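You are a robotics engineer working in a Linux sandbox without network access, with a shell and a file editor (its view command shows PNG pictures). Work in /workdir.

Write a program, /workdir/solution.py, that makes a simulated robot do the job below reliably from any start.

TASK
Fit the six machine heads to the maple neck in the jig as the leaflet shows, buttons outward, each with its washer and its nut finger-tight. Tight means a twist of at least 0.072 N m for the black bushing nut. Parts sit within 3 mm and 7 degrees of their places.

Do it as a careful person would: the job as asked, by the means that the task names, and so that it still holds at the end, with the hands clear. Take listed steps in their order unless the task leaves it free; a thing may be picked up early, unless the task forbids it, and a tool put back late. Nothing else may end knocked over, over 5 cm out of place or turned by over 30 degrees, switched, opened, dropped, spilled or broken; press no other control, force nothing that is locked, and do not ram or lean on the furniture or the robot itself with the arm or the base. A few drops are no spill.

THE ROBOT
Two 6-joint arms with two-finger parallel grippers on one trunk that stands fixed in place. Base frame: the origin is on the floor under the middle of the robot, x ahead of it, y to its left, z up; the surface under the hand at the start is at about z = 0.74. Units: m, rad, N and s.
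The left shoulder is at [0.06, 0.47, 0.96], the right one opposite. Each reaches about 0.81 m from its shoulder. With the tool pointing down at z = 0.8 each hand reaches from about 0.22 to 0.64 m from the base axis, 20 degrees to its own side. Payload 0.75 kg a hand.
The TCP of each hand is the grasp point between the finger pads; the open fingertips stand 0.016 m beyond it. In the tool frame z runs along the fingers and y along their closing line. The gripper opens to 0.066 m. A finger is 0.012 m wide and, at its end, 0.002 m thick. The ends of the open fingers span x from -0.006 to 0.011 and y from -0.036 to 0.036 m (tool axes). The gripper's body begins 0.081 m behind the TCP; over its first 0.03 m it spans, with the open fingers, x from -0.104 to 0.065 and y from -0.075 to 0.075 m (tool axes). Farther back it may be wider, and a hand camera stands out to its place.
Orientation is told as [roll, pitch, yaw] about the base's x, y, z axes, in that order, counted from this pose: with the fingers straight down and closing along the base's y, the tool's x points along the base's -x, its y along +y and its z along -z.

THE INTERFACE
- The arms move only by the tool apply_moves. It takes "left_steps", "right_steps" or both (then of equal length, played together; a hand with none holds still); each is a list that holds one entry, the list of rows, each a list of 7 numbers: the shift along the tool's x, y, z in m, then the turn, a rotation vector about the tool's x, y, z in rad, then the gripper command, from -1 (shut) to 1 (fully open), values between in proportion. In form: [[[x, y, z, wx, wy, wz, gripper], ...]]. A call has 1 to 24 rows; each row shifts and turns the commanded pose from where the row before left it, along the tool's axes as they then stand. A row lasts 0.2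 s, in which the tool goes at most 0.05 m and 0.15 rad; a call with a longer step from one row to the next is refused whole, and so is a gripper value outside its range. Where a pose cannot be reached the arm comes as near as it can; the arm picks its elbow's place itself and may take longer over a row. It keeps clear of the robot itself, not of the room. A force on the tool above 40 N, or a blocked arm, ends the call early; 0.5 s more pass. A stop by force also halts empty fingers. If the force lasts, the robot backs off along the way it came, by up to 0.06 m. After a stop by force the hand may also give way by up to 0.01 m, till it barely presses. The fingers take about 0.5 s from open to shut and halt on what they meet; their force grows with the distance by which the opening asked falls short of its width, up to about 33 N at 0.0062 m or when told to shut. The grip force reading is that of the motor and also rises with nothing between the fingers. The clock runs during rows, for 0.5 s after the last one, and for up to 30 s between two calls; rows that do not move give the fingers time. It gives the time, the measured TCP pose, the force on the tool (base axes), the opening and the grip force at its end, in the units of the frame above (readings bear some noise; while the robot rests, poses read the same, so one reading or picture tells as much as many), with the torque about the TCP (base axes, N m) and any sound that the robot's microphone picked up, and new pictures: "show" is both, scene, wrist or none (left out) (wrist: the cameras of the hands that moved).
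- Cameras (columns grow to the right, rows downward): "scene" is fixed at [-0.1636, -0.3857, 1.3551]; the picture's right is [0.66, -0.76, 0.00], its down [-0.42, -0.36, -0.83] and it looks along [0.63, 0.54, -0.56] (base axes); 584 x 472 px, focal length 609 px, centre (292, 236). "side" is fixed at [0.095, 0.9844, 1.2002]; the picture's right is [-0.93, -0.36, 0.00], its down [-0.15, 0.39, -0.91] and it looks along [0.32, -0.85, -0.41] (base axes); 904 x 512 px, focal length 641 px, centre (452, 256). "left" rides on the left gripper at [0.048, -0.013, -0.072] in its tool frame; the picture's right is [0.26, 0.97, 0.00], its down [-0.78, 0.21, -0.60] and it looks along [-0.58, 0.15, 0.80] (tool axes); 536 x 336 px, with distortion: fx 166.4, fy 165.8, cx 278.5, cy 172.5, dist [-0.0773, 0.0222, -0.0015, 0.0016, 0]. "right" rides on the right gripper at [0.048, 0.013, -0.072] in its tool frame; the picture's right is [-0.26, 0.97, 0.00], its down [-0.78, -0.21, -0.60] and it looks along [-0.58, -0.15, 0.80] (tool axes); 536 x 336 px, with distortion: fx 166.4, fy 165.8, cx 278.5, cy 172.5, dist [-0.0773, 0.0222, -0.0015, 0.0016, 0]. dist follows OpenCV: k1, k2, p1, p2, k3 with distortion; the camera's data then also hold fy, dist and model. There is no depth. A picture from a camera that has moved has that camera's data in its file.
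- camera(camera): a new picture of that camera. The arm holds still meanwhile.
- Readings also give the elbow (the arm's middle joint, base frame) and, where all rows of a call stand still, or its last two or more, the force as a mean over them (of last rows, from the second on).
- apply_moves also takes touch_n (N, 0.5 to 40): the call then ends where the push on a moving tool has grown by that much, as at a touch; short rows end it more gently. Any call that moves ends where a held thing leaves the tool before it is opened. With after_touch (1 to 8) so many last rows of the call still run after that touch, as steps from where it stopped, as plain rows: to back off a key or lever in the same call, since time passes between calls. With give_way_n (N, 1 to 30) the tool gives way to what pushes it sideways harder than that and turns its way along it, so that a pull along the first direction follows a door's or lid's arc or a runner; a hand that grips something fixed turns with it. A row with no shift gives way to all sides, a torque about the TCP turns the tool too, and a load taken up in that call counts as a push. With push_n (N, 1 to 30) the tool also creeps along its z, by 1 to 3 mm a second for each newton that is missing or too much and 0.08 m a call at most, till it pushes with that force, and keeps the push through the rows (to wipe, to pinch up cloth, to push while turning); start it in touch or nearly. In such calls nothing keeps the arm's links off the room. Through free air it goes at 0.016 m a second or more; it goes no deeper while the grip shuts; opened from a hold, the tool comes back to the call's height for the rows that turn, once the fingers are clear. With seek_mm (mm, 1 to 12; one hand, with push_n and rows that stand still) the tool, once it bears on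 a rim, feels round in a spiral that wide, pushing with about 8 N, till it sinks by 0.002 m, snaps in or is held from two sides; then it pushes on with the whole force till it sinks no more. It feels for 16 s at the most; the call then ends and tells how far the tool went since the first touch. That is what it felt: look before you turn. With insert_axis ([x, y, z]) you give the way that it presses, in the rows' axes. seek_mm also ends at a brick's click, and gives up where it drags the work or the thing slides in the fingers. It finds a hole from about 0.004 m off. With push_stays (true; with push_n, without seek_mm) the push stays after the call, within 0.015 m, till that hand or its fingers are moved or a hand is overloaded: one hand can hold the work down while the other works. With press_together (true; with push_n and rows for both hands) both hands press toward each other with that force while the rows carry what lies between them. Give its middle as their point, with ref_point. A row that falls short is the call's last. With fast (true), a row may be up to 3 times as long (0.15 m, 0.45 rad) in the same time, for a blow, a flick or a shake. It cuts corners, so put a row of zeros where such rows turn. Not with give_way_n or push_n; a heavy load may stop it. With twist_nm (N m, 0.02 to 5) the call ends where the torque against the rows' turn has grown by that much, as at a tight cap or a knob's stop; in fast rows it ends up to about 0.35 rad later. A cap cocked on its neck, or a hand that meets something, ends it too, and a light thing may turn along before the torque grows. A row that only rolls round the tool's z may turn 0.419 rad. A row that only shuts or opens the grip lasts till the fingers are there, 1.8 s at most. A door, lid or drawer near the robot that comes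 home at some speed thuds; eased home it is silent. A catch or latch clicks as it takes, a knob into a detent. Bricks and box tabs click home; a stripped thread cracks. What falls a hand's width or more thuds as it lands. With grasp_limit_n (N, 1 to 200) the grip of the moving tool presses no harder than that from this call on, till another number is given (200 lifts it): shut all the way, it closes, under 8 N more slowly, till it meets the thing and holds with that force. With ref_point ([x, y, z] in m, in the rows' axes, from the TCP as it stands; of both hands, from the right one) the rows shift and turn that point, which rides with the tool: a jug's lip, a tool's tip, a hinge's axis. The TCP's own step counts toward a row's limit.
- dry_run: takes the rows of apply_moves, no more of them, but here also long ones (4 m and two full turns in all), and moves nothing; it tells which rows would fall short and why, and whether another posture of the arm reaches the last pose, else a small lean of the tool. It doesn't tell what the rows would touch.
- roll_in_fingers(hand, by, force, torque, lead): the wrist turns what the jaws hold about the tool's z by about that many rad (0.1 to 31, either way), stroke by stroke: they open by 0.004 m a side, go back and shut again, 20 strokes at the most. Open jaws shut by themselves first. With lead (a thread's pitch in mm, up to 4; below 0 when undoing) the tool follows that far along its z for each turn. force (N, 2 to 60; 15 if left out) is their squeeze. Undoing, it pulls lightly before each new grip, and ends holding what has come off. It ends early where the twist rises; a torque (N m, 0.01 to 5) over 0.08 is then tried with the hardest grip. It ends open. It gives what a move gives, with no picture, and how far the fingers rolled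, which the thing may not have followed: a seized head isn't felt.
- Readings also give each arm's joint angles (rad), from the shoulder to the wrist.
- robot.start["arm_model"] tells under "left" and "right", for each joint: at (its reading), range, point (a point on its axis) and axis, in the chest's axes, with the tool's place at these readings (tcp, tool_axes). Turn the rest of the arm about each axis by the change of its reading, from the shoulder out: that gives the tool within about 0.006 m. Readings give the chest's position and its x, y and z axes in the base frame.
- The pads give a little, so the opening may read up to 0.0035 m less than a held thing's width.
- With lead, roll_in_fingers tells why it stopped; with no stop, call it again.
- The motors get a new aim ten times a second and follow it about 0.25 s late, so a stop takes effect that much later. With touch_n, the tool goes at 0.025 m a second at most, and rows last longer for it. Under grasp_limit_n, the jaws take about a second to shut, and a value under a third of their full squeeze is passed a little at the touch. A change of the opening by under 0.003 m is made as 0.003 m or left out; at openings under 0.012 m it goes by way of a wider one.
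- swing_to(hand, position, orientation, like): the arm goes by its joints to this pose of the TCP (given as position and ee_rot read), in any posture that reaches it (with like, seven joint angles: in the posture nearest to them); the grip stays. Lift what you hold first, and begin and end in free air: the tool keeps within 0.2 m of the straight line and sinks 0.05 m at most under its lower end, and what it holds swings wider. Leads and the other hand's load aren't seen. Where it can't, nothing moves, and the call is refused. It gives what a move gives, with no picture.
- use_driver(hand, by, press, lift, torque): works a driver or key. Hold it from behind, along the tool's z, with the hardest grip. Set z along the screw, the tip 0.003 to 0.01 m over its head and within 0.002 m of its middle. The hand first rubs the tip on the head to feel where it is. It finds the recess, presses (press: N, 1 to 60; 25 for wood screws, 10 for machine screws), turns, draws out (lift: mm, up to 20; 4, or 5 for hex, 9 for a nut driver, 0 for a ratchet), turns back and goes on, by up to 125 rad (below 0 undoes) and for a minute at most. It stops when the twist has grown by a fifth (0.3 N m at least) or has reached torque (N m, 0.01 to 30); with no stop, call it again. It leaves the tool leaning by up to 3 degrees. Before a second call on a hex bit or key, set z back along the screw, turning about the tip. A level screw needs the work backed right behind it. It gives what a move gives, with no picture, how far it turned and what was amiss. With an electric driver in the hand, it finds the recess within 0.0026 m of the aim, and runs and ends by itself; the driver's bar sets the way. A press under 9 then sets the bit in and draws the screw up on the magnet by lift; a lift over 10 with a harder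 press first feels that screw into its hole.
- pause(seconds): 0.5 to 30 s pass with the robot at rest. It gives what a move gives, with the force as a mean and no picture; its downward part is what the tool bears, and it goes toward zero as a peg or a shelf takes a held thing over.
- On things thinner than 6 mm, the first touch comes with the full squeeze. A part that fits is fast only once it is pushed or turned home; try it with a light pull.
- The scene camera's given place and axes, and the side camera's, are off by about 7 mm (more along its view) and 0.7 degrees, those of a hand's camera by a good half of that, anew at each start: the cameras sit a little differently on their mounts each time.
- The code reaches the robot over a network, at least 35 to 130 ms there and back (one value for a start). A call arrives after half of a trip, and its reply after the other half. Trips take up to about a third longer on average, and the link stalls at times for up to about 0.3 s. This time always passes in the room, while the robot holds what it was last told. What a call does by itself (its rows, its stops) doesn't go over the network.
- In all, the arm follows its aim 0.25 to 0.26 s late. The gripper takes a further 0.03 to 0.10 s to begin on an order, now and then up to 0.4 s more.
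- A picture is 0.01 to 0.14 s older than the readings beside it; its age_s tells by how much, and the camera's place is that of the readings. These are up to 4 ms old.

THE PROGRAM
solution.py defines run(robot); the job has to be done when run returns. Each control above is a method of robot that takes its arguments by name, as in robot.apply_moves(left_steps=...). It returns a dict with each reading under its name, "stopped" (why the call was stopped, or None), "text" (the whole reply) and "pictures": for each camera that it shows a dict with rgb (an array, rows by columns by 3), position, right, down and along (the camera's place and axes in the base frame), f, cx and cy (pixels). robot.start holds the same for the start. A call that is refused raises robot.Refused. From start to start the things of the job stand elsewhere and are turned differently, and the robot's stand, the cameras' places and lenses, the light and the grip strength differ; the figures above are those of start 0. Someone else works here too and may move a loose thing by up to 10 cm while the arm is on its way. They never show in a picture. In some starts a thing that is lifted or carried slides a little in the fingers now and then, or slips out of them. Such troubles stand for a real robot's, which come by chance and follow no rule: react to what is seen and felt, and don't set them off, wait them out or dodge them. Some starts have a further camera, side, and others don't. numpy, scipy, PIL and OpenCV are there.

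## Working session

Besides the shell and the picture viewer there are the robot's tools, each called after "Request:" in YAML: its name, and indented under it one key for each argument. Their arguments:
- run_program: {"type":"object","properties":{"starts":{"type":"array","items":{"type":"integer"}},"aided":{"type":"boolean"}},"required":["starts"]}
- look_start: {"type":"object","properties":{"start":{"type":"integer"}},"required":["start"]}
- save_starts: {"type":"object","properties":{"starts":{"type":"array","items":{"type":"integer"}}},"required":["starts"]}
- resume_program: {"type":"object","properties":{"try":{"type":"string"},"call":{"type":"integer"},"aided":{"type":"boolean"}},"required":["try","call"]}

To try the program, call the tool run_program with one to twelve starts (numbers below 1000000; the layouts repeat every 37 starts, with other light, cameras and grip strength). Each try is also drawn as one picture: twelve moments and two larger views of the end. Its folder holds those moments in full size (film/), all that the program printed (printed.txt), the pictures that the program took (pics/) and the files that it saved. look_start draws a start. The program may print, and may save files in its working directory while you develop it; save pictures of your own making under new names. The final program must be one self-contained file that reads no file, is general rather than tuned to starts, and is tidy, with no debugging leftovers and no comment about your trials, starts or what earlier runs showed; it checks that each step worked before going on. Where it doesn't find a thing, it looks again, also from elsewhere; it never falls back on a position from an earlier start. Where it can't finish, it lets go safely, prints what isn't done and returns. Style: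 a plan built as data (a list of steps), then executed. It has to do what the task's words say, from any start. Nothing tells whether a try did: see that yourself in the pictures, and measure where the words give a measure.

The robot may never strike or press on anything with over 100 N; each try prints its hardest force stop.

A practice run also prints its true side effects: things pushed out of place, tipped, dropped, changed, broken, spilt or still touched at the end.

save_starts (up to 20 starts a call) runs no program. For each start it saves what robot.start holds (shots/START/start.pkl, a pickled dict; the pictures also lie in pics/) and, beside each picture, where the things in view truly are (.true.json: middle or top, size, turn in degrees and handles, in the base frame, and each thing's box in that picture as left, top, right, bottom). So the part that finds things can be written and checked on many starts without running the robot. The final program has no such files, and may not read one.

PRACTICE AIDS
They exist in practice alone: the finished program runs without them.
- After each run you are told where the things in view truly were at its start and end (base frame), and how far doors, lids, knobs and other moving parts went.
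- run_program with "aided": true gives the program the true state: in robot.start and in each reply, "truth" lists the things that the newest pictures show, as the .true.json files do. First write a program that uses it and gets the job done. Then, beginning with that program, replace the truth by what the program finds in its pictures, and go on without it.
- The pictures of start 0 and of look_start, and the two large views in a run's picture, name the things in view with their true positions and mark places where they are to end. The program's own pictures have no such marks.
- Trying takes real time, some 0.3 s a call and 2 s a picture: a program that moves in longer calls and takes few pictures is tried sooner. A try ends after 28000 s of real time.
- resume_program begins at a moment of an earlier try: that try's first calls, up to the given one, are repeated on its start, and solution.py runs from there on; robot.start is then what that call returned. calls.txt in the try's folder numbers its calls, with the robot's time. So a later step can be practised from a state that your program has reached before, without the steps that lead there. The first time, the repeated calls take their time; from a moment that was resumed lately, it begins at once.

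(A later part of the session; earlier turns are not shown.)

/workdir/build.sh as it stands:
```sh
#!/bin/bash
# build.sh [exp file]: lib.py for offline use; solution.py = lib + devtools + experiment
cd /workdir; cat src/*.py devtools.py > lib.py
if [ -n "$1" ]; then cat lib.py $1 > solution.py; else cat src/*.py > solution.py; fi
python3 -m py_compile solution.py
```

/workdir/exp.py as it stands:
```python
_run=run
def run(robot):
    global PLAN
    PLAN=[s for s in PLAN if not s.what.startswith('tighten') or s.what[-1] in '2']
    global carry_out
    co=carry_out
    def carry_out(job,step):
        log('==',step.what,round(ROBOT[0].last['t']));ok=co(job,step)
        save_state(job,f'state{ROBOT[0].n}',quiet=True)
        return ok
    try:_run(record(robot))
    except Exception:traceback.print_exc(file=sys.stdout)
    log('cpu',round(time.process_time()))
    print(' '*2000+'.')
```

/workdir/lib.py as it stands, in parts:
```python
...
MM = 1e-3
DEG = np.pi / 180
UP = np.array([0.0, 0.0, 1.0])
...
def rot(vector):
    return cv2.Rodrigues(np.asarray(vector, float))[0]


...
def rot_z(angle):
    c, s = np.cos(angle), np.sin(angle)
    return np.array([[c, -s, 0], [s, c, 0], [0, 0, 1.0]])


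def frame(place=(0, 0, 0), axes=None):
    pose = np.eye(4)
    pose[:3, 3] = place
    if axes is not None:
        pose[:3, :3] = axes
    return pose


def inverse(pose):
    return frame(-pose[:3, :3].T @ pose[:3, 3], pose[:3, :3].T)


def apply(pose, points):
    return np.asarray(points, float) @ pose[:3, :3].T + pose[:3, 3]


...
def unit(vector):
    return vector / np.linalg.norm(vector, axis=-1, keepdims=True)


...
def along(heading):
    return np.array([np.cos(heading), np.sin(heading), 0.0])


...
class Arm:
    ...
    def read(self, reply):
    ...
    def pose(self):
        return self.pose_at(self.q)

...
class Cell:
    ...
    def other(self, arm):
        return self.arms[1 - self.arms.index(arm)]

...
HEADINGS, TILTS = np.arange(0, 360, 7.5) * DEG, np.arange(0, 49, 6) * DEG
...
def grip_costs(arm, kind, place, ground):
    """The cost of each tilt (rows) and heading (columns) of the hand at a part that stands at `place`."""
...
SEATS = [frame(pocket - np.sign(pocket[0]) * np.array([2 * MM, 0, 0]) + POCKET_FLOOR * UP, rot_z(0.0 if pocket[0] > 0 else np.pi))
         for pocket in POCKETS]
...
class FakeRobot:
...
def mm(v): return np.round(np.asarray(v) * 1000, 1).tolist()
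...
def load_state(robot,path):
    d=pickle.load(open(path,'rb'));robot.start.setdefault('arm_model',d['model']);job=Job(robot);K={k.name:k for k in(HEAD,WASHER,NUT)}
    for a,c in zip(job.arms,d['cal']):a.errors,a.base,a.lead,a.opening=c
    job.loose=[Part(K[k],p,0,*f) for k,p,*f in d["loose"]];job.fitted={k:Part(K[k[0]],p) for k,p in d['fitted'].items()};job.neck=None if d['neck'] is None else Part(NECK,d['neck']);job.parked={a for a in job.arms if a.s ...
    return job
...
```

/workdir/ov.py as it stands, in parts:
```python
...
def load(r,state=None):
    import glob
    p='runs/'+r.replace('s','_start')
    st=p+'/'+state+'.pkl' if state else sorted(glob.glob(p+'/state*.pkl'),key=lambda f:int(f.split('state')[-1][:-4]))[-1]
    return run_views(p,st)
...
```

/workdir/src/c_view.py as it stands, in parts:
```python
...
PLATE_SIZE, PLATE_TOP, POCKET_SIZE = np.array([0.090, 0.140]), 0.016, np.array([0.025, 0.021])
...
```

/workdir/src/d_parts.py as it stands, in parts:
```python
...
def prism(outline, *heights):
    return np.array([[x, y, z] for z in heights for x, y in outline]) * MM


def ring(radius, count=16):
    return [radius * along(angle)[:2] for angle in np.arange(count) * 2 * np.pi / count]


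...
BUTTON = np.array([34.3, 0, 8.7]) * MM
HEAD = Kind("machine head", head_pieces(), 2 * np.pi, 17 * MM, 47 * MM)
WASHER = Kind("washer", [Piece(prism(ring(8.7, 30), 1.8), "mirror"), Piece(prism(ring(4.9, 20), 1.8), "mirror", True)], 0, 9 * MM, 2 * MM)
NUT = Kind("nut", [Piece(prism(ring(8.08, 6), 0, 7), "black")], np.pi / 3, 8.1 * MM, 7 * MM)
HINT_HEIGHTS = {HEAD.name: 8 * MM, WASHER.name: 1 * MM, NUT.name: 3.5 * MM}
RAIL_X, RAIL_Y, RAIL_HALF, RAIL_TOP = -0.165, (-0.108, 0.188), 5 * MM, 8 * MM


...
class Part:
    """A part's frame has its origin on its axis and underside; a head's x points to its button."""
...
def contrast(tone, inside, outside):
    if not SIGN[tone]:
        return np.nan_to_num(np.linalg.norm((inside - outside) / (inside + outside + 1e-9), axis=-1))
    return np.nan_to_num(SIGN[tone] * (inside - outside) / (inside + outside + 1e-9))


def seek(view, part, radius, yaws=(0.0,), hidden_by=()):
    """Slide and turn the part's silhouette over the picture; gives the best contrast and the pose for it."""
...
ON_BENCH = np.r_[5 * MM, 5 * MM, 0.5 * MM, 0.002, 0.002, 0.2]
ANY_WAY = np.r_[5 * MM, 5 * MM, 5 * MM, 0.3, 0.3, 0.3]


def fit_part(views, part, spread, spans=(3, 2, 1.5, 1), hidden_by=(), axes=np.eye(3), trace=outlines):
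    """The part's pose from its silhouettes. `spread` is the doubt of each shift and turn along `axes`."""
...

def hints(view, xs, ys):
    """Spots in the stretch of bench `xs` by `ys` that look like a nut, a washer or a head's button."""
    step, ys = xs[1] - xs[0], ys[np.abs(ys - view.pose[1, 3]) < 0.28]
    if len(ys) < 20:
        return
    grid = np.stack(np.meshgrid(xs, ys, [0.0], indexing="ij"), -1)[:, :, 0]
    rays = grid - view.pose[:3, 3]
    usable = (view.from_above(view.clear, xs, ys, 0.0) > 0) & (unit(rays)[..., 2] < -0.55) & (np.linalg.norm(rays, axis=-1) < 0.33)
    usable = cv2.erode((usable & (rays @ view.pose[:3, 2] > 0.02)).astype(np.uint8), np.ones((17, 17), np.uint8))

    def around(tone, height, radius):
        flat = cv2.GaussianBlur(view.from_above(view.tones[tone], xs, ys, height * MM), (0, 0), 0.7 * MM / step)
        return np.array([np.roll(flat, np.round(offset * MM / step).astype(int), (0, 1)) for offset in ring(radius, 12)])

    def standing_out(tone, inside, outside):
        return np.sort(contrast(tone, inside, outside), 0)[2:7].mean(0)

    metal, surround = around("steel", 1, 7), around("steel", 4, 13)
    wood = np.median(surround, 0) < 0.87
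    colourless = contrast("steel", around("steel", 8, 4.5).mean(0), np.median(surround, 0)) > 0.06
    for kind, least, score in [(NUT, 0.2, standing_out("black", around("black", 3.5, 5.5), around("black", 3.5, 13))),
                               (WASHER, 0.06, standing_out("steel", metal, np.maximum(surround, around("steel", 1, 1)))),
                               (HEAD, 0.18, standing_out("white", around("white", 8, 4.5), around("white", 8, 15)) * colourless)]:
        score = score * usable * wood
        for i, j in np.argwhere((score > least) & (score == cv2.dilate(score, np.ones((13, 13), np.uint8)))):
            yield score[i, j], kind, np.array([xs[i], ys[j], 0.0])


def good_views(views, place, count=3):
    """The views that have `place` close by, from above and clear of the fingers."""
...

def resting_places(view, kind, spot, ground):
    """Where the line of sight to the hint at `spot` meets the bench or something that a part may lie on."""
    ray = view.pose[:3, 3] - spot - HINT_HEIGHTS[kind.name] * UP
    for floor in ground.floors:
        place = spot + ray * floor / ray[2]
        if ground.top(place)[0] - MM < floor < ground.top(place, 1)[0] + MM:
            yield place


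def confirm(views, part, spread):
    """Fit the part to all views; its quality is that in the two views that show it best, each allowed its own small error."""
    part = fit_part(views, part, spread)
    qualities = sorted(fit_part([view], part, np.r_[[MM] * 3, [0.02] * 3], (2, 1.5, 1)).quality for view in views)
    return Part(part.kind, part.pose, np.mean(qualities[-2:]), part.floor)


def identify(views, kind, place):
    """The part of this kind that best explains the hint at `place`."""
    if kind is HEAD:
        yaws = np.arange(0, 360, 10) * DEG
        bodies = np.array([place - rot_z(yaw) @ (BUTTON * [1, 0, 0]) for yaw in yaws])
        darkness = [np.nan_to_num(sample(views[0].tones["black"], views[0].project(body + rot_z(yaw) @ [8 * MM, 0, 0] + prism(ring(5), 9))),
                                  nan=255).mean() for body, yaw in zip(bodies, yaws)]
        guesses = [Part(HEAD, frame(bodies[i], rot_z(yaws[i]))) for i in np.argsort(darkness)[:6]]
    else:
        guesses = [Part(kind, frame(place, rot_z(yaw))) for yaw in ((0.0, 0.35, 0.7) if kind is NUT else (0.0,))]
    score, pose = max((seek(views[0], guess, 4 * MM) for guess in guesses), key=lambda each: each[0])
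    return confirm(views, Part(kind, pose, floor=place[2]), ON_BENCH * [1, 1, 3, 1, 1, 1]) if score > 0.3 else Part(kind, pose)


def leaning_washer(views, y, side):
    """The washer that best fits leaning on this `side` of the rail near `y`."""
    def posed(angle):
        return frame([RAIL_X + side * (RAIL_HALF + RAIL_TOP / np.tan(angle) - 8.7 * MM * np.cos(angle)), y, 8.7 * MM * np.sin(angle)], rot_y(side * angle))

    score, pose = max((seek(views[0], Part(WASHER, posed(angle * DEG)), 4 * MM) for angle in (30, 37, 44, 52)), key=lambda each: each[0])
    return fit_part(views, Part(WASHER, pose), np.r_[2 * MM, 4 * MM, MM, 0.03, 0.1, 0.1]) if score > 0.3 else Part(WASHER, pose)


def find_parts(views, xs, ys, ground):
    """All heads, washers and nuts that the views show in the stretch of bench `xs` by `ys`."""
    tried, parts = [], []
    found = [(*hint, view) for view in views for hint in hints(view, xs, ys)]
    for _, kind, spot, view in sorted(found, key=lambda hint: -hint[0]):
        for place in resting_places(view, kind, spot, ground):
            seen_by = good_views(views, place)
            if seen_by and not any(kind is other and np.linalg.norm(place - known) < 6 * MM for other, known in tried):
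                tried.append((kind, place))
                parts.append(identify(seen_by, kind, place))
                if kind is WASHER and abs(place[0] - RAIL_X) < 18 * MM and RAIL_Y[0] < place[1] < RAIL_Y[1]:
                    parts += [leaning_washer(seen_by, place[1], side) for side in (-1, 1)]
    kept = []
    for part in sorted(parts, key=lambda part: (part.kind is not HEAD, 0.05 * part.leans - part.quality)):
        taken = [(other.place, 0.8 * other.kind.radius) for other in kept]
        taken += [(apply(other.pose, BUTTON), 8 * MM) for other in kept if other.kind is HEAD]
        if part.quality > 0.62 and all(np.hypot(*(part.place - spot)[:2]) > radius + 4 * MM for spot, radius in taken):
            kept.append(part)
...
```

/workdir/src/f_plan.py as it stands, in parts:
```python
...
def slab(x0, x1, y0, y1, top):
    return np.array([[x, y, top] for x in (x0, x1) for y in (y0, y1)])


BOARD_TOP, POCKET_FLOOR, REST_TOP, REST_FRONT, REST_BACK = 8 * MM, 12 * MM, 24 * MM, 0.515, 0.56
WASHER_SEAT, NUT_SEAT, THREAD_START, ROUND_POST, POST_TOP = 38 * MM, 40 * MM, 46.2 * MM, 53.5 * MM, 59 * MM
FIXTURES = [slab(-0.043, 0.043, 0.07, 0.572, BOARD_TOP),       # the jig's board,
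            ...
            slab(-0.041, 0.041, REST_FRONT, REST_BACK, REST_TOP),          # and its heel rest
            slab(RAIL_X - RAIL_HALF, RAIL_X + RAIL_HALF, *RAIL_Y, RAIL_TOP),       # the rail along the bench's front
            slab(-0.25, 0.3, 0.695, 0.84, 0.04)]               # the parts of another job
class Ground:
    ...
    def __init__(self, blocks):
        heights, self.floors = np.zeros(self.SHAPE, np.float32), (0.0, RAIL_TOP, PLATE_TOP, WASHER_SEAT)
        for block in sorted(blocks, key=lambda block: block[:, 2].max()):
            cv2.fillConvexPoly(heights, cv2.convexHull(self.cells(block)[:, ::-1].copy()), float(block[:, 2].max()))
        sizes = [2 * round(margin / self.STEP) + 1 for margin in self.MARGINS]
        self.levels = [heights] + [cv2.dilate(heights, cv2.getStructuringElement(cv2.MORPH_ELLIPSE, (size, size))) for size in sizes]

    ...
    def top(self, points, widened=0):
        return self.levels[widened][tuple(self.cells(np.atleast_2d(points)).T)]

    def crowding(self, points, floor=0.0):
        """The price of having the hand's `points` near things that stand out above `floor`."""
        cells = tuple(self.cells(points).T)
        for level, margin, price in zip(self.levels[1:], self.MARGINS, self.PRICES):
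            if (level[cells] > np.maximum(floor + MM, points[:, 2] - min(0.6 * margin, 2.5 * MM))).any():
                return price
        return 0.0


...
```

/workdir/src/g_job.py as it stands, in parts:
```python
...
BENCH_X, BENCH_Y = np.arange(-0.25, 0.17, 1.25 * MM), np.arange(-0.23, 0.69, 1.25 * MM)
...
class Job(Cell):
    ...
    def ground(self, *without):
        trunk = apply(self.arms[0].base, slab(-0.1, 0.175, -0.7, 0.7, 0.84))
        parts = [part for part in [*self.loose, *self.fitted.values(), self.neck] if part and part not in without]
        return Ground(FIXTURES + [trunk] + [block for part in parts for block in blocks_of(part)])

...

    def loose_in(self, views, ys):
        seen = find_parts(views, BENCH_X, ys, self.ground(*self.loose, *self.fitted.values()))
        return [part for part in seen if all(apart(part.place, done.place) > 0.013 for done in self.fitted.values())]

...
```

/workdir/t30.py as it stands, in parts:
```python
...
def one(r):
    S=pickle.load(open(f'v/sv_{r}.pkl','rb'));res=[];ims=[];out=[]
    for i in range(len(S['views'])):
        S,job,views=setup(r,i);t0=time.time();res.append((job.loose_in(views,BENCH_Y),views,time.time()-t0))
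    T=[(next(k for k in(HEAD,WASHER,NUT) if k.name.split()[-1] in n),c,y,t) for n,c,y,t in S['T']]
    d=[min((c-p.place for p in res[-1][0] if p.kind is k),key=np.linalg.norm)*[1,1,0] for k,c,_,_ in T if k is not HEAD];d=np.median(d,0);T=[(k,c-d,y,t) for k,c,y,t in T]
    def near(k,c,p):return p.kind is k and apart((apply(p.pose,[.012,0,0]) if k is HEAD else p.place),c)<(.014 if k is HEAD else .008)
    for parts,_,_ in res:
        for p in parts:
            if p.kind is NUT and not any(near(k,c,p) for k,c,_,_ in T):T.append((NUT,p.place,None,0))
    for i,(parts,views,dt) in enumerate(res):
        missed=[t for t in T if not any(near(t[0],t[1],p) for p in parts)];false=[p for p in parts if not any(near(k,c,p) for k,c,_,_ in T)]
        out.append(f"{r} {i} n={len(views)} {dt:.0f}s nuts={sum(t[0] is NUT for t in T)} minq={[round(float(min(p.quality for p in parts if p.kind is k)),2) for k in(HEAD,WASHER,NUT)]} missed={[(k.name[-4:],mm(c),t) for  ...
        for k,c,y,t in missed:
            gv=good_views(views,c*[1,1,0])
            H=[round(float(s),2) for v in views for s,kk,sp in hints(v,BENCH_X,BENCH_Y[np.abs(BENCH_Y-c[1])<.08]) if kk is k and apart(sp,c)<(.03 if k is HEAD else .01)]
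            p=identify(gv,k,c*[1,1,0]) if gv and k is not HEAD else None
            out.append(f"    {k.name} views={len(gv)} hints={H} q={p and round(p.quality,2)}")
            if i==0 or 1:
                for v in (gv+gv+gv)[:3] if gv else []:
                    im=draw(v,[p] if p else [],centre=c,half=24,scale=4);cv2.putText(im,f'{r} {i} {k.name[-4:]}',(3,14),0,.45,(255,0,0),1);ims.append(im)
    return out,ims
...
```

```bash
cd /workdir && python3 - <<'E'
p='src/d_parts.py';s=open(p).read()
old=s[s.index('def identify(views, kind, place):'):]
new='''def identify(views, kind, place):
    """The part of this kind, standing upright, that best explains the hint at `place`."""
    if kind is HEAD:
        guesses = [frame(place - rot_z(yaw) @ (BUTTON * [1, 0, 0]), rot_z(yaw)) for yaw in np.arange(0, 360, 10) * DEG]
    else:
        guesses = [frame(place, rot_z(yaw)) for yaw in ((0.0, 0.35, 0.7) if kind is NUT else (0.0,))]
    return best_of(views, [Part(kind, pose, floor=place[2]) for pose in guesses], ON_BENCH * [1, 1, 3, 1, 1, 1])


def leaning_washer(views, place):
    """The washer that best fits near `place` with its rim on the ground and its back against something."""
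    poses = [frame(place + 8.7 * MM * np.sin(angle) * UP, rot(angle * along(way))) for angle in np.radians([20, 35, 50, 68]) for way in np.arange(12) * np.pi / 6]
    return best_of(views, [Part(WASHER, pose, floor=place[2]) for pose in poses], np.r_[4 * MM, 4 * MM, 1.5 * MM, 0.2, 0.2, 0.01], 6 * MM)


def find_parts(views, xs, ys, ground, keen=False):
    """All heads, washers and nuts that the views show in the stretch of bench `xs` by `ys`; a `keen` search follows fainter hints."""
    tried, parts = [], []
    found = [(*hint, view) for view in views for hint in hints(view, xs, ys, keen)]
    for _, kind, spot, view in sorted(found, key=lambda hint: -hint[0]):
        for place in resting_places(view, kind, spot, ground):
            seen_by = good_views(views, place)
            if seen_by and not any(kind is other and np.linalg.norm(place - known) < 6 * MM for other, known in tried):
                tried.append((kind, place))
                parts.append(identify(seen_by, kind, place))
                if kind is WASHER and parts[-1].quality < 0.9 and not any(part.quality > 0.9 and covers(part, place) for part in parts):
                    parts.append(leaning_washer(seen_by, place))
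    return distinct(part for part in parts if part.quality > SURE)


def covers(part, place):
    spots = [(part.place, 0.8 * part.kind.radius)] + [(apply(part.pose, BUTTON), 8 * MM)] * (part.kind is HEAD)
    return any(np.hypot(*(place - spot)[:2]) < radius + 4 * MM for spot, radius in spots)


def distinct(parts):
    """The best of each group of sightings that lay claim to the same place."""
    kept = []
    for part in sorted(parts, key=lambda part: (part.kind is not HEAD, 0.05 * part.leans - part.quality)):
        if not any(covers(other, part.place) or other.kind is part.kind is HEAD and covers(other, apply(part.pose, BUTTON)) for other in kept):
            kept.append(part)
    return kept
'''
s=s.replace(old,new)
old=s[s.index('def confirm('):s.index('def identify(')]
new='''def confirm(views, part, spread):
    """Fit the part to all views; its quality is that in the two views that show it best, each allowed its own small error."""
    part = fit_part(views, part, spread)
    qualities = sorted(fit_part([view], part, np.r_[[MM] * 3, [0.02] * 3], (2, 1.5, 1)).quality for view in views)
    return Part(part.kind, part.pose, np.mean(qualities[-2:]), part.floor)


def best_of(views, guesses, spread, radius=4 * MM):
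    """The best fit from the most promising of the `guesses`."""
    sought = sorted(((*seek(views[0], guess, radius), guess) for guess in guesses), key=lambda each: -each[0])
    parts = [confirm(views, Part(guess.kind, pose, floor=guess.floor), spread) for score, pose, guess in sought[:1 + len(guesses) // 16] if score > 0.3]
    return max(parts, key=lambda part: part.quality, default=guesses[0])


'''
s=s.replace(old,new)
s=s.replace("def hints(view, xs, ys):","def hints(view, xs, ys, keen):")
s=s.replace("        return np.sort(contrast(tone, inside, outside), 0)[2:7].mean(0)","        return np.sort(contrast(tone, inside, outside), 0)[slice(4, 10) if keen else slice(2, 7)].mean(0)")
s=s.replace("ANY_WAY = np.r_[5 * MM, 5 * MM, 5 * MM, 0.3, 0.3, 0.3]\n","SURE = 0.75                 # the share of a silhouette that has to fit\n")
open(p,'w').write(s)
p='src/g_job.py';s=open(p).read()
s=s.replace("def loose_in(self, views, ys):","def loose_in(self, views, ys, keen=True):").replace("self.ground(*self.loose, *self.fitted.values()))\n","self.ground(*self.loose, *self.fitted.values()), keen)\n")
open(p,'w').write(s)
s=open('t30.py').read()
s=s.replace("job.loose_in(views,BENCH_Y)","job.loose_in(views,BENCH_Y,i>0)").replace("<.08]) if kk","<.08],i>0) if kk").replace("p=identify(gv,k,c*[1,1,0]) if gv and k is not HEAD else None","p=(leaning_washer(gv,c*[1,1,0]) if t>10 else identify(gv,k,c*[1,1,0])) if gv and k is not HEAD else None")
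s=s.replace("false={[","lean={[(mm(p.place),mm(p.pose[:3,2]),round(p.quality,2)) for p in parts if p.leans]} false={[")
open('t30.py','w').write(s)
E
./build.sh exp.py; time python3 t30.py 026s6 026s20 026s9 026s17
```

```text
026s6 0 n=25 17s nuts=6 minq=[0.95, 1.0, 0.97] missed=[('sher', [-165.9, 184.3, 6.2], 42)] lean=[] false=[]
    washer views=3 hints=[0.16] q=0.96
026s6 1 n=34 28s nuts=6 minq=[0.95, 0.94, 0.93] missed=[] lean=[([-165.2, 184.2, 6.0], [-435.7, 475.3, 764.4], np.float64(0.94))] false=[]
026s6 2 n=43 34s nuts=6 minq=[0.95, 1.0, 0.93] missed=[('sher', [-165.9, 184.3, 6.2], 42)] lean=[] false=[]
    washer views=3 hints=[0.17, 0.13] q=0.93
026s20 0 n=25 14s nuts=6 minq=[0.96, 1.0, 1.0] missed=[('sher', [-173.1, -100.3, 4.6], 32)] lean=[] false=[]
    washer views=3 hints=[] q=0.57
026s20 1 n=34 32s nuts=6 minq=[0.97, 0.94, 1.0] missed=[('sher', [-173.1, -100.3, 4.6], 32)] lean=[([133.7, 574.1, 6.8], [-41.3, 836.9, 545.8], np.float64(1.0)), ([143.5, 562.8, 6.9], [831.5, 98.6, 546.7], np.float64(1.0)), ([133.8, 547.6, 8.2], [-45.0, 888.2, 457.2], np.float64(1.0)), ([148.6, 424.8, 8.0], [812.6, 21.1, 582.5], np.float64(0.95)), ([-163.8, -89.0, 13.6], [-966.9, 13.0, 254.8], np.float64(0.95)), ([154.7, 91.9, 8.8], [811.7, 209.3, 545.4], np.float64(0.94)), ([159.8, 118.8, 8.2], [786.5, 33.3, 616.7], np.float64(0.94)), ([101.3, 576.4, 6.3], [-33.8, 766.0, 642.0], np.float64(0.94))] false=[('sher', [133.7, 574.1, 6.8], np.float64(1.0)), ('sher', [143.5, 562.8, 6.9], np.float64(1.0)), ('sher', [133.8, 547.6, 8.2], np.float64(1.0)), ('sher', [148.6, 424.8, 8.0], np.float64(0.95)), ('sher', [-163.8, -89.0, 13.6], np.float64(0.95)), ('sher', [154.7, 91.9, 8.8], np.float64(0.94)), ('sher', [159.8, 118.8, 8.2], np.float64(0.94)), ('sher', [101.3, 576.4, 6.3], np.float64(0.94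))]
    washer views=3 hints=[0.06, 0.09] q=0.72
026s20 2 n=43 42s nuts=6 minq=[0.98, 0.79, 1.0] missed=[] lean=[([139.8, 416.5, 9.3], [-26.9, 992.7, 117.8], np.float64(1.0)), ([137.3, 434.3, 10.6], [-13.2, 969.7, 244.0], np.float64(1.0)), ([121.2, 578.4, 7.1], [-33.3, 733.9, 678.4], np.float64(1.0)), ([159.8, 118.8, 8.2], [786.5, 33.3, 616.7], np.float64(0.94)), ([153.6, 89.9, 9.9], [873.0, 319.9, 368.1], np.float64(0.94)), ([142.9, 563.1, 8.3], [834.9, 26.9, 549.7], np.float64(0.94)), ([143.5, 544.2, 8.4], [833.2, 39.3, 551.5], np.float64(0.94)), ([95.1, 575.6, 6.4], [-52.3, 728.4, 683.2], np.float64(0.9)), ([142.4, 576.7, 8.3], [834.7, 29.5, 549.9], np.float64(0.87)), ([-172.6, -100.3, 4.3], [-380.5, 3.1, 924.8], np.float64(0.83)), ([111.3, 583.8, 8.5], [-18.0, 842.6, 538.3], np.float64(0.79))] false=[('sher', [139.8, 416.5, 9.3], np.float64(1.0)), ('sher', [137.3, 434.3, 10.6], np.float64(1.0)), ('sher', [121.2, 578.4, 7.1], np.float64(1.0)), ('sher', [159.8, 118.8, 8.2], np.float64(0.94)), ('sher', [153.6, 89.9, 9.9], np.float64(0.94)), ('sher', [142.9, 563.1, 8.3], np.float64(0.94)), ('sher', [143.5, 544.2, 8.4], np.float64(0.94)), ('sher', [95.1, 575.6, 6.4], np.float64(0.9)), ('sher', [142.4, 576.7, 8.3], np.float64(0.87)), ('sher', [111.3, 583.8, 8.5], np.float64(0.79))]
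026s9 0 n=25 16s nuts=6 minq=[0.93, 0.88, 1.0] missed=[('head', [-179.0, 307.1, 24.0], 0)] lean=[] false=[]
    machine head views=1 hints=[0.45] q=None
026s9 1 n=34 31s nuts=6 minq=[0.97, 0.98, 1.0] missed=[] lean=[([157.8, 546.6, 6.7], [816.6, -18.6, 576.9], np.float64(1.0)), ([146.4, 537.9, 22.6], [814.1, -10.1, 580.6], np.float64(1.0)), ([146.5, 515.7, 8.1], [3.0, 931.6, 363.6], np.float64(1.0)), ([155.9, 397.6, 7.9], [810.7, -10.9, 585.3], np.float64(1.0))] false=[('sher', [157.8, 546.6, 6.7], np.float64(1.0)), ('sher', [146.4, 537.9, 22.6], np.float64(1.0)), ('sher', [146.5, 515.7, 8.1], np.float64(1.0)), ('sher', [155.9, 397.6, 7.9], np.float64(1.0))]
026s17 0 n=25 20s nuts=6 minq=[0.94, 0.98, 0.98] missed=[] lean=[] false=[]
real	2m9.919s
user	3m46.204s
sys	0m10.425s
```

```bash
cd /workdir && python3 - <<'E'
p='src/d_parts.py';s=open(p).read()
old=s[s.index('def leaning_washer('):s.index('def covers(')]
new='''def leaning_washer(views, place):
    """The washer that best fits near `place` with its rim on the ground and its back against something."""
    def facing(pose):
        return [view for view in views if unit(view.pose[:3, 3] - place) @ pose[:3, 2] > 0.45]

    poses = [frame(place + 8.7 * MM * np.sin(angle) * UP, rot(angle * along(way))) for angle in np.radians([20, 35, 50, 65]) for way in np.arange(12) * np.pi / 6]
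    guesses = [(facing(pose)[:3], Part(WASHER, pose, floor=place[2])) for pose in poses if len(facing(pose)) > 1]
    part = best_of(guesses, np.r_[4 * MM, 4 * MM, 1.5 * MM, 0.2, 0.2, 0.01], 6 * MM)
    grounded = abs(apply(part.pose, WASHER.pieces[0].corners * [1, 1, 0])[:, 2].min() - place[2]) < 2.5 * MM
    return part if grounded and len(facing(part.pose)) > 1 else Part(WASHER, part.pose)


def find_parts(views, xs, ys, ground, keen):
    """All heads, washers and nuts that the views show in the stretch of bench `xs` by `ys`; a `keen` search follows fainter hints."""
    def untried(what, place, count=3):
        fresh = not any(what == other and np.linalg.norm(place - known) < 6 * MM for other, known in tried)
        tried.extend([(what, place)] * fresh)
        return good_views(views, place, count) if fresh else []

    tried, parts = [], []
    found = sorted(((*hint, view) for view in views for hint in hints(view, xs, ys, keen)), key=lambda hint: -hint[0])
    for _, kind, spot, view in found:
        for place in sight_line(view, spot + HINT_HEIGHTS[kind.name] * UP, HINT_HEIGHTS[kind.name]):
            if ground.bears(place) and (seen_by := untried(kind.name, place)):
                parts.append(identify(seen_by, kind, place))
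    for _, kind, spot, view in found:
        for place in sight_line(view, spot + MM * UP, 6 * MM) if kind is WASHER else []:
            taken = any(part.quality > 0.9 and covers(part, place) for part in parts)
            if ground.props(place) and not taken and (seen_by := untried("leaning", place, 6)):
                parts.append(leaning_washer(seen_by, place))
    return distinct(part for part in parts if part.quality > SURE)


'''
s=s.replace(old,new)
old=s[s.index('def resting_places('):s.index('def confirm(')]
new='''def sight_line(view, point, height):
    """The places, one on each level that parts may lie on, over which the line of sight to `point` passes at `height`."""
    ray = view.pose[:3, 3] - point
    return [point + ray * (floor + height - point[2]) / ray[2] - height * UP for floor in FLOORS]


'''
s=s.replace(old,new)
old=s[s.index('def best_of('):s.index('def identify(')]
new='''def best_of(guesses, spread, radius):
    """The best fit from the most promising `guesses`, each of which is a part with the views that show it."""
    sought = sorted(((*seek(views[0], part, radius), views, part) for views, part in guesses), key=lambda each: -each[0])
    parts = [confirm(views, Part(part.kind, pose, floor=part.floor), spread) for score, pose, views, part in sought[:1 + len(guesses) // 12] if score > 0.3]
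    return max(parts, key=lambda part: part.quality, default=Part(WASHER, np.eye(4)))


'''
s=s.replace(old,new)
s=s.replace("best_of(views, [Part(kind, pose, floor=place[2]) for pose in guesses], ON_BENCH * [1, 1, 3, 1, 1, 1])","best_of([(views, Part(kind, pose, floor=place[2])) for pose in guesses], ON_BENCH * [1, 1, 3, 1, 1, 1], 4 * MM)")
s=s.replace("RAIL_X, RAIL_Y, RAIL_HALF, RAIL_TOP = -0.165, (-0.108, 0.188), 5 * MM, 8 * MM\n","RAIL_TOP, WASHER_SEAT = 8 * MM, 38 * MM\nFLOORS = (0.0, RAIL_TOP, PLATE_TOP, WASHER_SEAT)\n")
open(p,'w').write(s)
p='src/f_plan.py';s=open(p).read()
s=s.replace("WASHER_SEAT, NUT_SEAT, THREAD_START, ROUND_POST, POST_TOP = 38 * MM, 40","NUT_SEAT, THREAD_START, ROUND_POST, POST_TOP = 40")
s=s.replace("slab(RAIL_X - RAIL_HALF, RAIL_X + RAIL_HALF, *RAIL_Y, RAIL_TOP),       # the rail","slab(-0.17, -0.16, -0.108, 0.186, RAIL_TOP),        # the rail")
s=s.replace("heights, self.floors = np.zeros(self.SHAPE, np.float32), (0.0, RAIL_TOP, PLATE_TOP, WASHER_SEAT)","heights = np.zeros(self.SHAPE, np.float32)")
s=s.replace('''    def crowding(self''','''    def bears(self, place):
        """Tells whether a part may lie flat at `place`."""
        return self.top(place + prism(ring(3, 6), 0)).min() - MM < place[2] < self.top(place, 1)[0] + MM

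    def props(self, place):
        """Tells whether there is a step at `place` that a part may lean on."""
        around = self.top(place + prism(ring(11), 0))
        return (np.abs(around - place[2]) < MM).any() and self.top(place, 3)[0] > place[2] + 3 * MM

    def crowding(self''')
open(p,'w').write(s)
s=open('t30.py').read()
s=s.replace("leaning_washer(gv,","leaning_washer(good_views(views,c,6),")
open('t30.py','w').write(s)
E
./build.sh exp.py; time python3 t30.py 026s6 026s20 026s9 026s17 | cut -c1-600
```

```text
026s6 0 n=25 20s nuts=6 minq=[0.95, 0.96, 0.97] missed=[] lean=[([-164.8, 184.2, 5.9], [-432.6, 467.2, 771.1], np.float64(0.96))] false=[]
026s6 1 n=34 35s nuts=6 minq=[0.96, 0.77, 0.93] missed=[] lean=[([-164.9, 184.2, 5.8], [-438.9, 465.3, 768.7], np.float64(0.94)), ([160.8, 55.9, 4.8], [-183.2, 705.7, 684.4], np.float64(0.77))] false=[('sher', [160.8, 55.9, 4.8], np.float64(0.77))]
026s6 2 n=43 40s nuts=6 minq=[0.96, 0.77, 0.93] missed=[] lean=[([-165.2, 183.9, 4.8], [-473.7, 448.6, 757.9], np.float64(0.92)), ([160.8, 55.9, 4.8], [-183.2, 705.7, 684.4], np.float64(0.77))] false=[('sher', [160.8, 55.9, 4.8], np.float64(0.77))]
026s20 0 n=25 17s nuts=6 minq=[0.96, 1.0, 1.0] missed=[('sher', [-173.1, -100.3, 4.6], 32)] lean=[] false=[]
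    washer views=3 hints=[] q=0.51
026s20 1 n=34 39s nuts=6 minq=[0.97, 0.81, 1.0] missed=[] lean=[([-173.2, -100.3, 3.1], [-408.9, 20.9, 912.3], np.float64(0.81))] false=[]
026s20 2 n=43 42s nuts=6 minq=[0.98, 0.82, 1.0] missed=[] lean=[([-172.6, -100.3, 4.3], [-382.8, 3.6, 923.8], np.float64(0.82))] false=[]
026s9 0 n=25 16s nuts=6 minq=[0.93, 0.85, 1.0] missed=[('head', [-179.0, 307.1, 24.0], 0)] lean=[] false=[]
    machine head views=1 hints=[0.45] q=None
026s9 1 n=34 33s nuts=6 minq=[0.97, 0.98, 1.0] missed=[] lean=[] false=[]
026s17 0 n=25 21s nuts=6 minq=[0.94, 0.98, 0.98] missed=[] lean=[] false=[]
real	2m26.241s
user	4m11.558s
sys	0m11.140s
```

```bash
cd /workdir && cat fake.py smoke.sh build.sh; grep -l "shots" t*.py | tr '\n' ' '; python3 -c "
import json;d=json.load(open('shots/7/pics/000_scene.true.json'));T=d['things'] if isinstance(d,dict) else d
for t in T:print({k:t[k] for k in t if k!='box'})" | cut -c1-200 | head -20
```

```text
"""control-flow smoke test with an ideal robot and ideal perception"""
import lib
from lib import *
from scipy.spatial.transform import Rotation
S=pickle.load(open('shots/0/start.pkl','rb'))
class Fake:
    class Refused(Exception):pass
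    def __init__(s):
        s.start=S;s.arms={k:Arm(FakeRobot(S),k) for k in('left','right')};s.cmd={k:a.forward(a.q+a.lead) for k,a in s.arms.items()};s.last=dict(S);s.t=0;s.n=0;s.pics=0;s.want=.013
    def apply_moves(s,show=None,grasp_limit_n=None,**kw):
        r=dict(s.last);r['stopped']=None;r['pictures']={};s.n+=1
        for k,a in s.arms.items():
            rows=kw.get(k+'_steps')
            if rows:
                assert 1<=len(rows[0])<=24;before=s.cmd[k][2,3]
                for row in rows[0]:
                    assert np.linalg.norm(row[:3])<=.05 and np.linalg.norm(row[3:6])<=.15 and -1<=row[6]<=1,row
                    s.cmd[k]=s.cmd[k]@twist(np.array(row[:6]))
                f=sys._getframe(4)
                if f.f_code.co_name=='start_nut' and 'low' in f.f_locals: s.cmd[k]=shifted(s.cmd[k],[0,0,min(0,before-s.cmd[k][2,3])])
                s.t+=.2*len(rows[0])+.6
                aim=a.backward(s.cmd[k]);aim=a.q+wrap(aim-a.q);J=s.job.arms[k=='right'];d,f=J.dead_band(a.q);a.q=np.clip(a.q,aim-d-f,aim-d+f);T=a.forward(a.q)
                r[k+'_position']=T[:3,3].tolist();r[k+'_ee_rot']=Rotation.from_matrix(T[:3,:3]@FINGERS_DOWN).as_euler('xyz').tolist()
                q=np.zeros(7);q[JOINTS]=a.q;r[k+'_joint angles']=q.tolist();w=(row[6]+1)/2*.066
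                r[k+'_gripper_width']=w if w>0 else s.width()
                if show:r['pictures'][k]=S['pictures'][k];s.pics+=1
        s.last=r;return r
    def width(s):
        f=sys._getframe()
        while f:
            n=f.f_code.co_name
            if n=='take':s.want=f.f_locals['grip'].width
            if n=='grasp_neck':s.want=.045
            if n=='tighten_nut':
                L=f.f_locals;return .0132+.001*(L['nut'].place[2]<.0403 and 'end' in L and L['here']>L['start'])
            f=f.f_back
        return s.want
def fake_job(jig,neck,parts):
    R=Fake();lib.ROBOT[0]=R;j=R.job=Job(R)
    for a in j.arms:a.base=frame([-jig[0],-jig[1],-.74])
    st={'neck':neck}
    lib.fit_part=lambda views,part,*a,**k:Part(part.kind,part.pose,1.0,part.floor)
    lib.seek=lambda view,part,*a,**k:(1.,part.pose)
    lib.fit_neck=lambda v,pose,s:Part(NECK,pose,1.)
    lib.spot_neck=lambda *a:(1.,neck if j.neck is None else frame(j.neck.place*[1,1,0],rot_z(j.neck.yaw)))
    lib.find_parts=lambda *a:list(j.loose or parts)
    return R,j
if __name__=='__main__':
    d=pickle.load(open('runs/010_start0/surveyed.pkl','rb'));K={k.name:k for k in(HEAD,WASHER,NUT)}
    parts=[Part(K[k],p) for k,p in d['loose']]
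    W=[p for p in parts if p.kind is WASHER];W[0].pose=frame([-.165,-.05,.008]);W[0].floor=.008;W[1].pose=frame([-.156,.05,.005],rot_y(.6))
    R,j=fake_job((.463,-.045),frame([.128,-.014,0]),parts)
    for s in PLAN[2:]:
        print('==',s.what,R.n,round(R.t),R.pics,round(time.process_time()))
        if s.what=='fit washer 6':
            j.fetch(NUT,frame(POSTS[0]+NUT_SEAT*UP));j.recover()
        if not carry_out(j,s):print('FAILED');
    j.stand_clear();print('== end',R.n,round(R.t),R.pics)
#!/bin/bash
# plays the logged replies of a run's beginning into solution.py
mkdir -p /tmp/smoke; cd /tmp/smoke; python3 - <<PY
import runpy,pickle
def read_log(path):
    out=[]
    with open(path+'/log.pkl','rb') as f:
        while len(out)<${2:-70}:
            try: out.append(pickle.load(f))
            except EOFError: break
    return out
class R:
    class Refused(Exception):pass
    def __init__(s):s.L=read_log('/workdir/runs/${1:-010_start0}');s.start=s.L[0][2];s.n=0
    def apply_moves(s,**kw):
        s.k=getattr(s,'k',0)+1
        if s.k>400:raise SystemExit('enough')
        if not kw.get('show'):return dict(s.L[s.n][2],stopped=None)
        side='left' if 'left_steps' in kw else 'right'
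        while True:
            s.n+=1
            if s.n>=len(s.L):raise SystemExit('end of log')
            if side in (s.L[s.n][2].get('pictures') or {}):return s.L[s.n][2]
runpy.run_path('/workdir/solution.py')['run'](R())
PY
#!/bin/bash
# build.sh [exp file]: lib.py for offline use; solution.py = lib + devtools + experiment
cd /workdir; cat src/*.py devtools.py > lib.py
if [ -n "$1" ]; then cat lib.py $1 > solution.py; else cat src/*.py > solution.py; fi
python3 -m py_compile solution.py
t1.py t12.py t15.py t17.py t18.py t2.py t3.py t5.py {'name': 'maple guitar neck', 'centre': [0.734, 0.256, 0.753], 'size': [0.662, 0.074, 0.027], 'yaw': -89.0, 'tilt': 0, 'foot_top_z': [0.74, 0.767]}
{'name': 'black machine head', 'centre': [0.565, 0.598, 0.763], 'size': [0.021, 0.052, 0.047], 'yaw': -127.0, 'tilt': 0, 'foot_top_z': [0.74, 0.787]}
{'name': 'steel washer', 'centre': [0.531, 0.184, 0.741], 'size': [0.018, 0.018, 0.002], 'yaw': 79.0, 'tilt': 0, 'foot_top_z': [0.74, 0.742]}
{'name': 'black machine head', 'centre': [0.486, 0.253, 0.763], 'size': [0.021, 0.052, 0.047], 'yaw': -166.0, 'tilt': 0, 'foot_top_z': [0.74, 0.787]}
{'name': 'steel washer', 'centre': [0.49, 0.006, 0.741], 'size': [0.018, 0.018, 0.002], 'yaw': 89.0, 'tilt': 0, 'foot_top_z': [0.74, 0.742]}
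{'name': 'black machine head', 'centre': [0.506, 0.347, 0.763], 'size': [0.021, 0.052, 0.047], 'yaw': -26.0, 'tilt': 0, 'foot_top_z': [0.74, 0.787]}
{'name': 'steel washer', 'centre': [0.486, 0.118, 0.741], 'size': [0.018, 0.018, 0.002], 'yaw': 111.0, 'tilt': 0, 'foot_top_z': [0.74, 0.742]}
{'name': 'black machine head', 'centre': [0.423, 0.254, 0.763], 'size': [0.021, 0.052, 0.047], 'yaw': -79.0, 'tilt': 0, 'foot_top_z': [0.74, 0.787]}
{'name': 'steel washer', 'centre': [0.488, -0.068, 0.741], 'size': [0.018, 0.018, 0.002], 'yaw': 95.0, 'tilt': 0, 'foot_top_z': [0.74, 0.742]}
{'name': 'black machine head', 'centre': [0.441, 0.425, 0.763], 'size': [0.021, 0.052, 0.047], 'yaw': 102.0, 'tilt': 0, 'foot_top_z': [0.74, 0.787]}
{'name': 'steel washer', 'centre': [0.43, -0.046, 0.741], 'size': [0.018, 0.018, 0.002], 'yaw': 88.0, 'tilt': 0, 'foot_top_z': [0.74, 0.742]}
{'name': 'black machine head', 'centre': [0.5, 0.457, 0.763], 'size': [0.021, 0.052, 0.047], 'yaw': -8.0, 'tilt': 0, 'foot_top_z': [0.74, 0.787]}
{'name': 'steel washer', 'centre': [0.49, -0.186, 0.741], 'size': [0.018, 0.018, 0.002], 'yaw': 60.0, 'tilt': 0, 'foot_top_z': [0.74, 0.742]}
{'name': 'black bushing nut', 'centre': [0.516, -0.028, 0.743], 'size': [0.014, 0.016, 0.007], 'yaw': 179.0, 'tilt': 0, 'foot_top_z': [0.74, 0.747]}
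{'name': 'black bushing nut', 'centre': [0.452, 0.184, 0.743], 'size': [0.014, 0.016, 0.007], 'yaw': -155.0, 'tilt': 0, 'foot_top_z': [0.74, 0.747]}
{'name': 'black bushing nut', 'centre': [0.531, 0.121, 0.743], 'size': [0.014, 0.016, 0.007], 'yaw': -150.0, 'tilt': 0, 'foot_top_z': [0.74, 0.747]}
```

```bash
cd /workdir && sed -n 1,25p t18.py; ls v/*.pkl | head -30
```

```text
from lib import *
J=np.load('v/jigs.npy');S=pickle.load(open('shots/0/start.pkl','rb'))
neck=Part(NECK,frame(REST_TOP*UP))
def windows(ok):
    best=run=0
    for o in list(ok)*2:
        run=run+1 if o else 0;best=max(best,run)
    return max(0,min(best,len(ok))-1)
H=np.arange(0,360,2.5)*DEG
for s in [7,17,36,27,25,9,23,31,22,5,11,33,0]:
    j={25:[.56,0],27:[.565,0],7:[.6135,-.044],17:[.565,-.047],36:[.562,.011]}.get(s,J[s]);out=[]
    arms=[Arm(FakeRobot(S),x) for x in('left','right')]
    for a in arms:a.base=frame([-j[0],-j[1],-.74])
    for k,post in enumerate(POSTS):
        blocks=FIXTURES+blocks_of(neck)+[b for i,se in enumerate(SEATS) if i!=k for b in blocks_of(Part(HEAD,se))]+blocks_of(Part(HEAD,SEATS[k]))[:3]
        G=Ground(blocks);a=min(arms,key=lambda a:np.linalg.norm(a.root-post));res=[]
        for t in np.arange(0,55,3)*DEG:
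            def ok(h,lim):
                p=frame(post+(.0425+TIP_HALF*np.sin(t))*UP+TIP_HALF*(np.cos(t)-max(0,1-t/(28*DEG)))*along(h),hand_axes(h,t));q=a.solve(p)
                return q is not None and q[2]>lim and G.crowding(apply(p,hand_points(.023,.013)))<9
            res.append((windows([ok(h,.55) for h in H])*2.5,windows([ok(h,.36) for h in H])*2.5,round(t/DEG)))
        b=max(res,key=lambda r:(min(r[0],125),-r[2]));out.append(f"{np.hypot(*(a.root-post)[:2]):.3f}:{b[0]:.0f}/{b[1]:.0f}@{b[2]}")
    print(s,*out)
v/F.pkl
v/F2.pkl
v/G.pkl
v/allp.pkl
v/cal0.pkl
v/d_026s1.pkl
v/d_026s10.pkl
v/d_026s12.pkl
v/d_026s17.pkl
v/d_026s2.pkl
v/d_026s20.pkl
v/d_026s25.pkl
v/d_026s32.pkl
v/d_026s36.pkl
v/d_026s6.pkl
v/d_026s7.pkl
v/d_026s9.pkl
v/headviews.pkl
v/sv_026s1.pkl
v/sv_026s10.pkl
v/sv_026s12.pkl
v/sv_026s17.pkl
v/sv_026s2.pkl
v/sv_026s20.pkl
v/sv_026s25.pkl
v/sv_026s32.pkl
v/sv_026s36.pkl
v/sv_026s6.pkl
v/sv_026s7.pkl
v/sv_026s9.pkl
```

```bash
cd /workdir && cat > t32.py <<'E'
from lib import *
for r in sys.argv[1:]:
    S=pickle.load(open(f'v/sv_{r}.pkl','rb'));job=load_state(FakeRobot(S['start']),S['state']);job.loose=[]
    print(r,mm(inverse(job.arms[0].base)[:3,3]))
    def cost(k,others):
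        job.fitted={(HEAD.name,i):Part(HEAD,SEATS[i]) for i in others if i!=k};g=job.ground()
        C=[grip_costs(a,HEAD,SEATS[k][:3,3],g) for a in job.arms]
        a=int(np.argmin([c.min() for c in C]));i,j=np.unravel_index(C[a].argmin(),C[a].shape)
        return C[a].min(),'LR'[a],round(TILTS[i]/DEG),int(sum((c<c.min()+1.5).sum() for c in C if np.isfinite(c.min())))
    print('  alone',[(round(float(c[0]),1),*c[1:]) for c in (cost(k,[]) for k in range(6))])
    print('  full ',[(round(float(c[0]),1),*c[1:]) for c in (cost(k,range(6)) for k in range(6))])
    rem,order=list(range(6)),[]
    while rem:
        c={k:cost(k,rem) for k in rem};k=min(c,key=lambda k:c[k][0]);order.insert(0,(k,round(float(c[k][0]),1),*c[k][1:]));rem.remove(k)
    print('  order',order)
E
time python3 t32.py 026s7 026s17 026s36 026s25 026s9
```

```text
026s7 [613.8, -44.3, 740.0]
  alone [(1.1, 'R', 36, 32), (1.7, 'R', 42, 17), (3.0, 'R', 48, 2), (0.6, 'R', 24, 54), (0.8, 'R', 30, 42), (1.5, 'R', 36, 44)]
  full  [(2.0, 'R', 42, 10), (inf, 'L', 0, 0), (inf, 'L', 0, 0), (0.6, 'R', 24, 54), (1.2, 'R', 36, 18), (1.6, 'L', 42, 29)]
  order [(2, 3.0, 'R', 48, 2), (1, 1.7, 'R', 42, 17), (5, 1.5, 'R', 36, 44), (0, 1.1, 'R', 36, 32), (4, 0.8, 'R', 30, 40), (3, 0.6, 'R', 24, 54)]
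026s17 [563.4, -44.6, 740.6]
  alone [(0.5, 'R', 18, 59), (0.8, 'R', 30, 49), (1.3, 'R', 36, 49), (0.2, 'R', 12, 108), (0.4, 'R', 18, 90), (0.8, 'R', 24, 95)]
  full  [(0.5, 'R', 18, 38), (1.6, 'R', 30, 7), (2.1, 'L', 42, 6), (0.2, 'R', 12, 101), (0.4, 'R', 18, 51), (0.8, 'L', 30, 67)]
  order [(2, 1.3, 'R', 36, 49), (1, 0.8, 'R', 30, 45), (5, 0.8, 'R', 24, 94), (0, 0.5, 'R', 18, 58), (4, 0.4, 'R', 18, 72), (3, 0.2, 'R', 12, 101)]
026s36 [561.7, 0.6, 740.0]
  alone [(0.8, 'R', 30, 51), (1.3, 'L', 36, 47), (0.8, 'L', 30, 48), (0.4, 'R', 18, 89), (0.8, 'L', 24, 97), (0.4, 'L', 18, 88)]
  full  [(1.4, 'R', 36, 21), (inf, 'L', 0, 0), (1.5, 'L', 36, 22), (0.4, 'R', 18, 73), (1.0, 'L', 30, 44), (0.4, 'L', 18, 72)]
  order [(1, 1.3, 'L', 36, 47), (0, 0.8, 'R', 30, 46), (2, 0.8, 'L', 30, 44), (4, 0.8, 'L', 24, 95), (3, 0.4, 'R', 18, 73), (5, 0.4, 'L', 18, 72)]
026s25 [564.1, 11.1, 740.8]
  alone [(0.9, 'R', 30, 45), (1.1, 'L', 36, 48), (0.7, 'L', 24, 51), (0.6, 'R', 24, 87), (0.6, 'L', 24, 82), (0.4, 'L', 18, 96)]
  full  [(1.6, 'R', 42, 14), (4.5, 'L', 30, 4), (0.8, 'L', 24, 22), (0.6, 'R', 24, 68), (0.9, 'L', 30, 41), (0.4, 'L', 18, 80)]
  order [(1, 1.1, 'L', 36, 48), (0, 0.9, 'R', 30, 37), (2, 0.7, 'L', 24, 49), (3, 0.6, 'R', 24, 87), (4, 0.6, 'L', 24, 56), (5, 0.4, 'L', 18, 80)]
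026s9 [564.5, 55.1, 739.3]
  alone [(1.1, 'L', 36, 47), (0.8, 'L', 30, 49), (0.4, 'L', 18, 60), (0.6, 'L', 24, 80), (0.4, 'L', 18, 91), (0.2, 'L', 12, 107)]
  full  [(2.6, 'R', 42, 8), (1.5, 'L', 30, 9), (0.4, 'L', 18, 36), (0.8, 'R', 30, 62), (0.4, 'L', 18, 48), (0.2, 'L', 12, 105)]
  order [(0, 1.1, 'L', 36, 47), (1, 0.8, 'L', 30, 49), (3, 0.6, 'L', 24, 79), (4, 0.4, 'L', 18, 76), (2, 0.4, 'L', 18, 56), (5, 0.2, 'L', 12, 105)]
real	0m13.753s
user	0m12.546s
sys	0m0.499s
```

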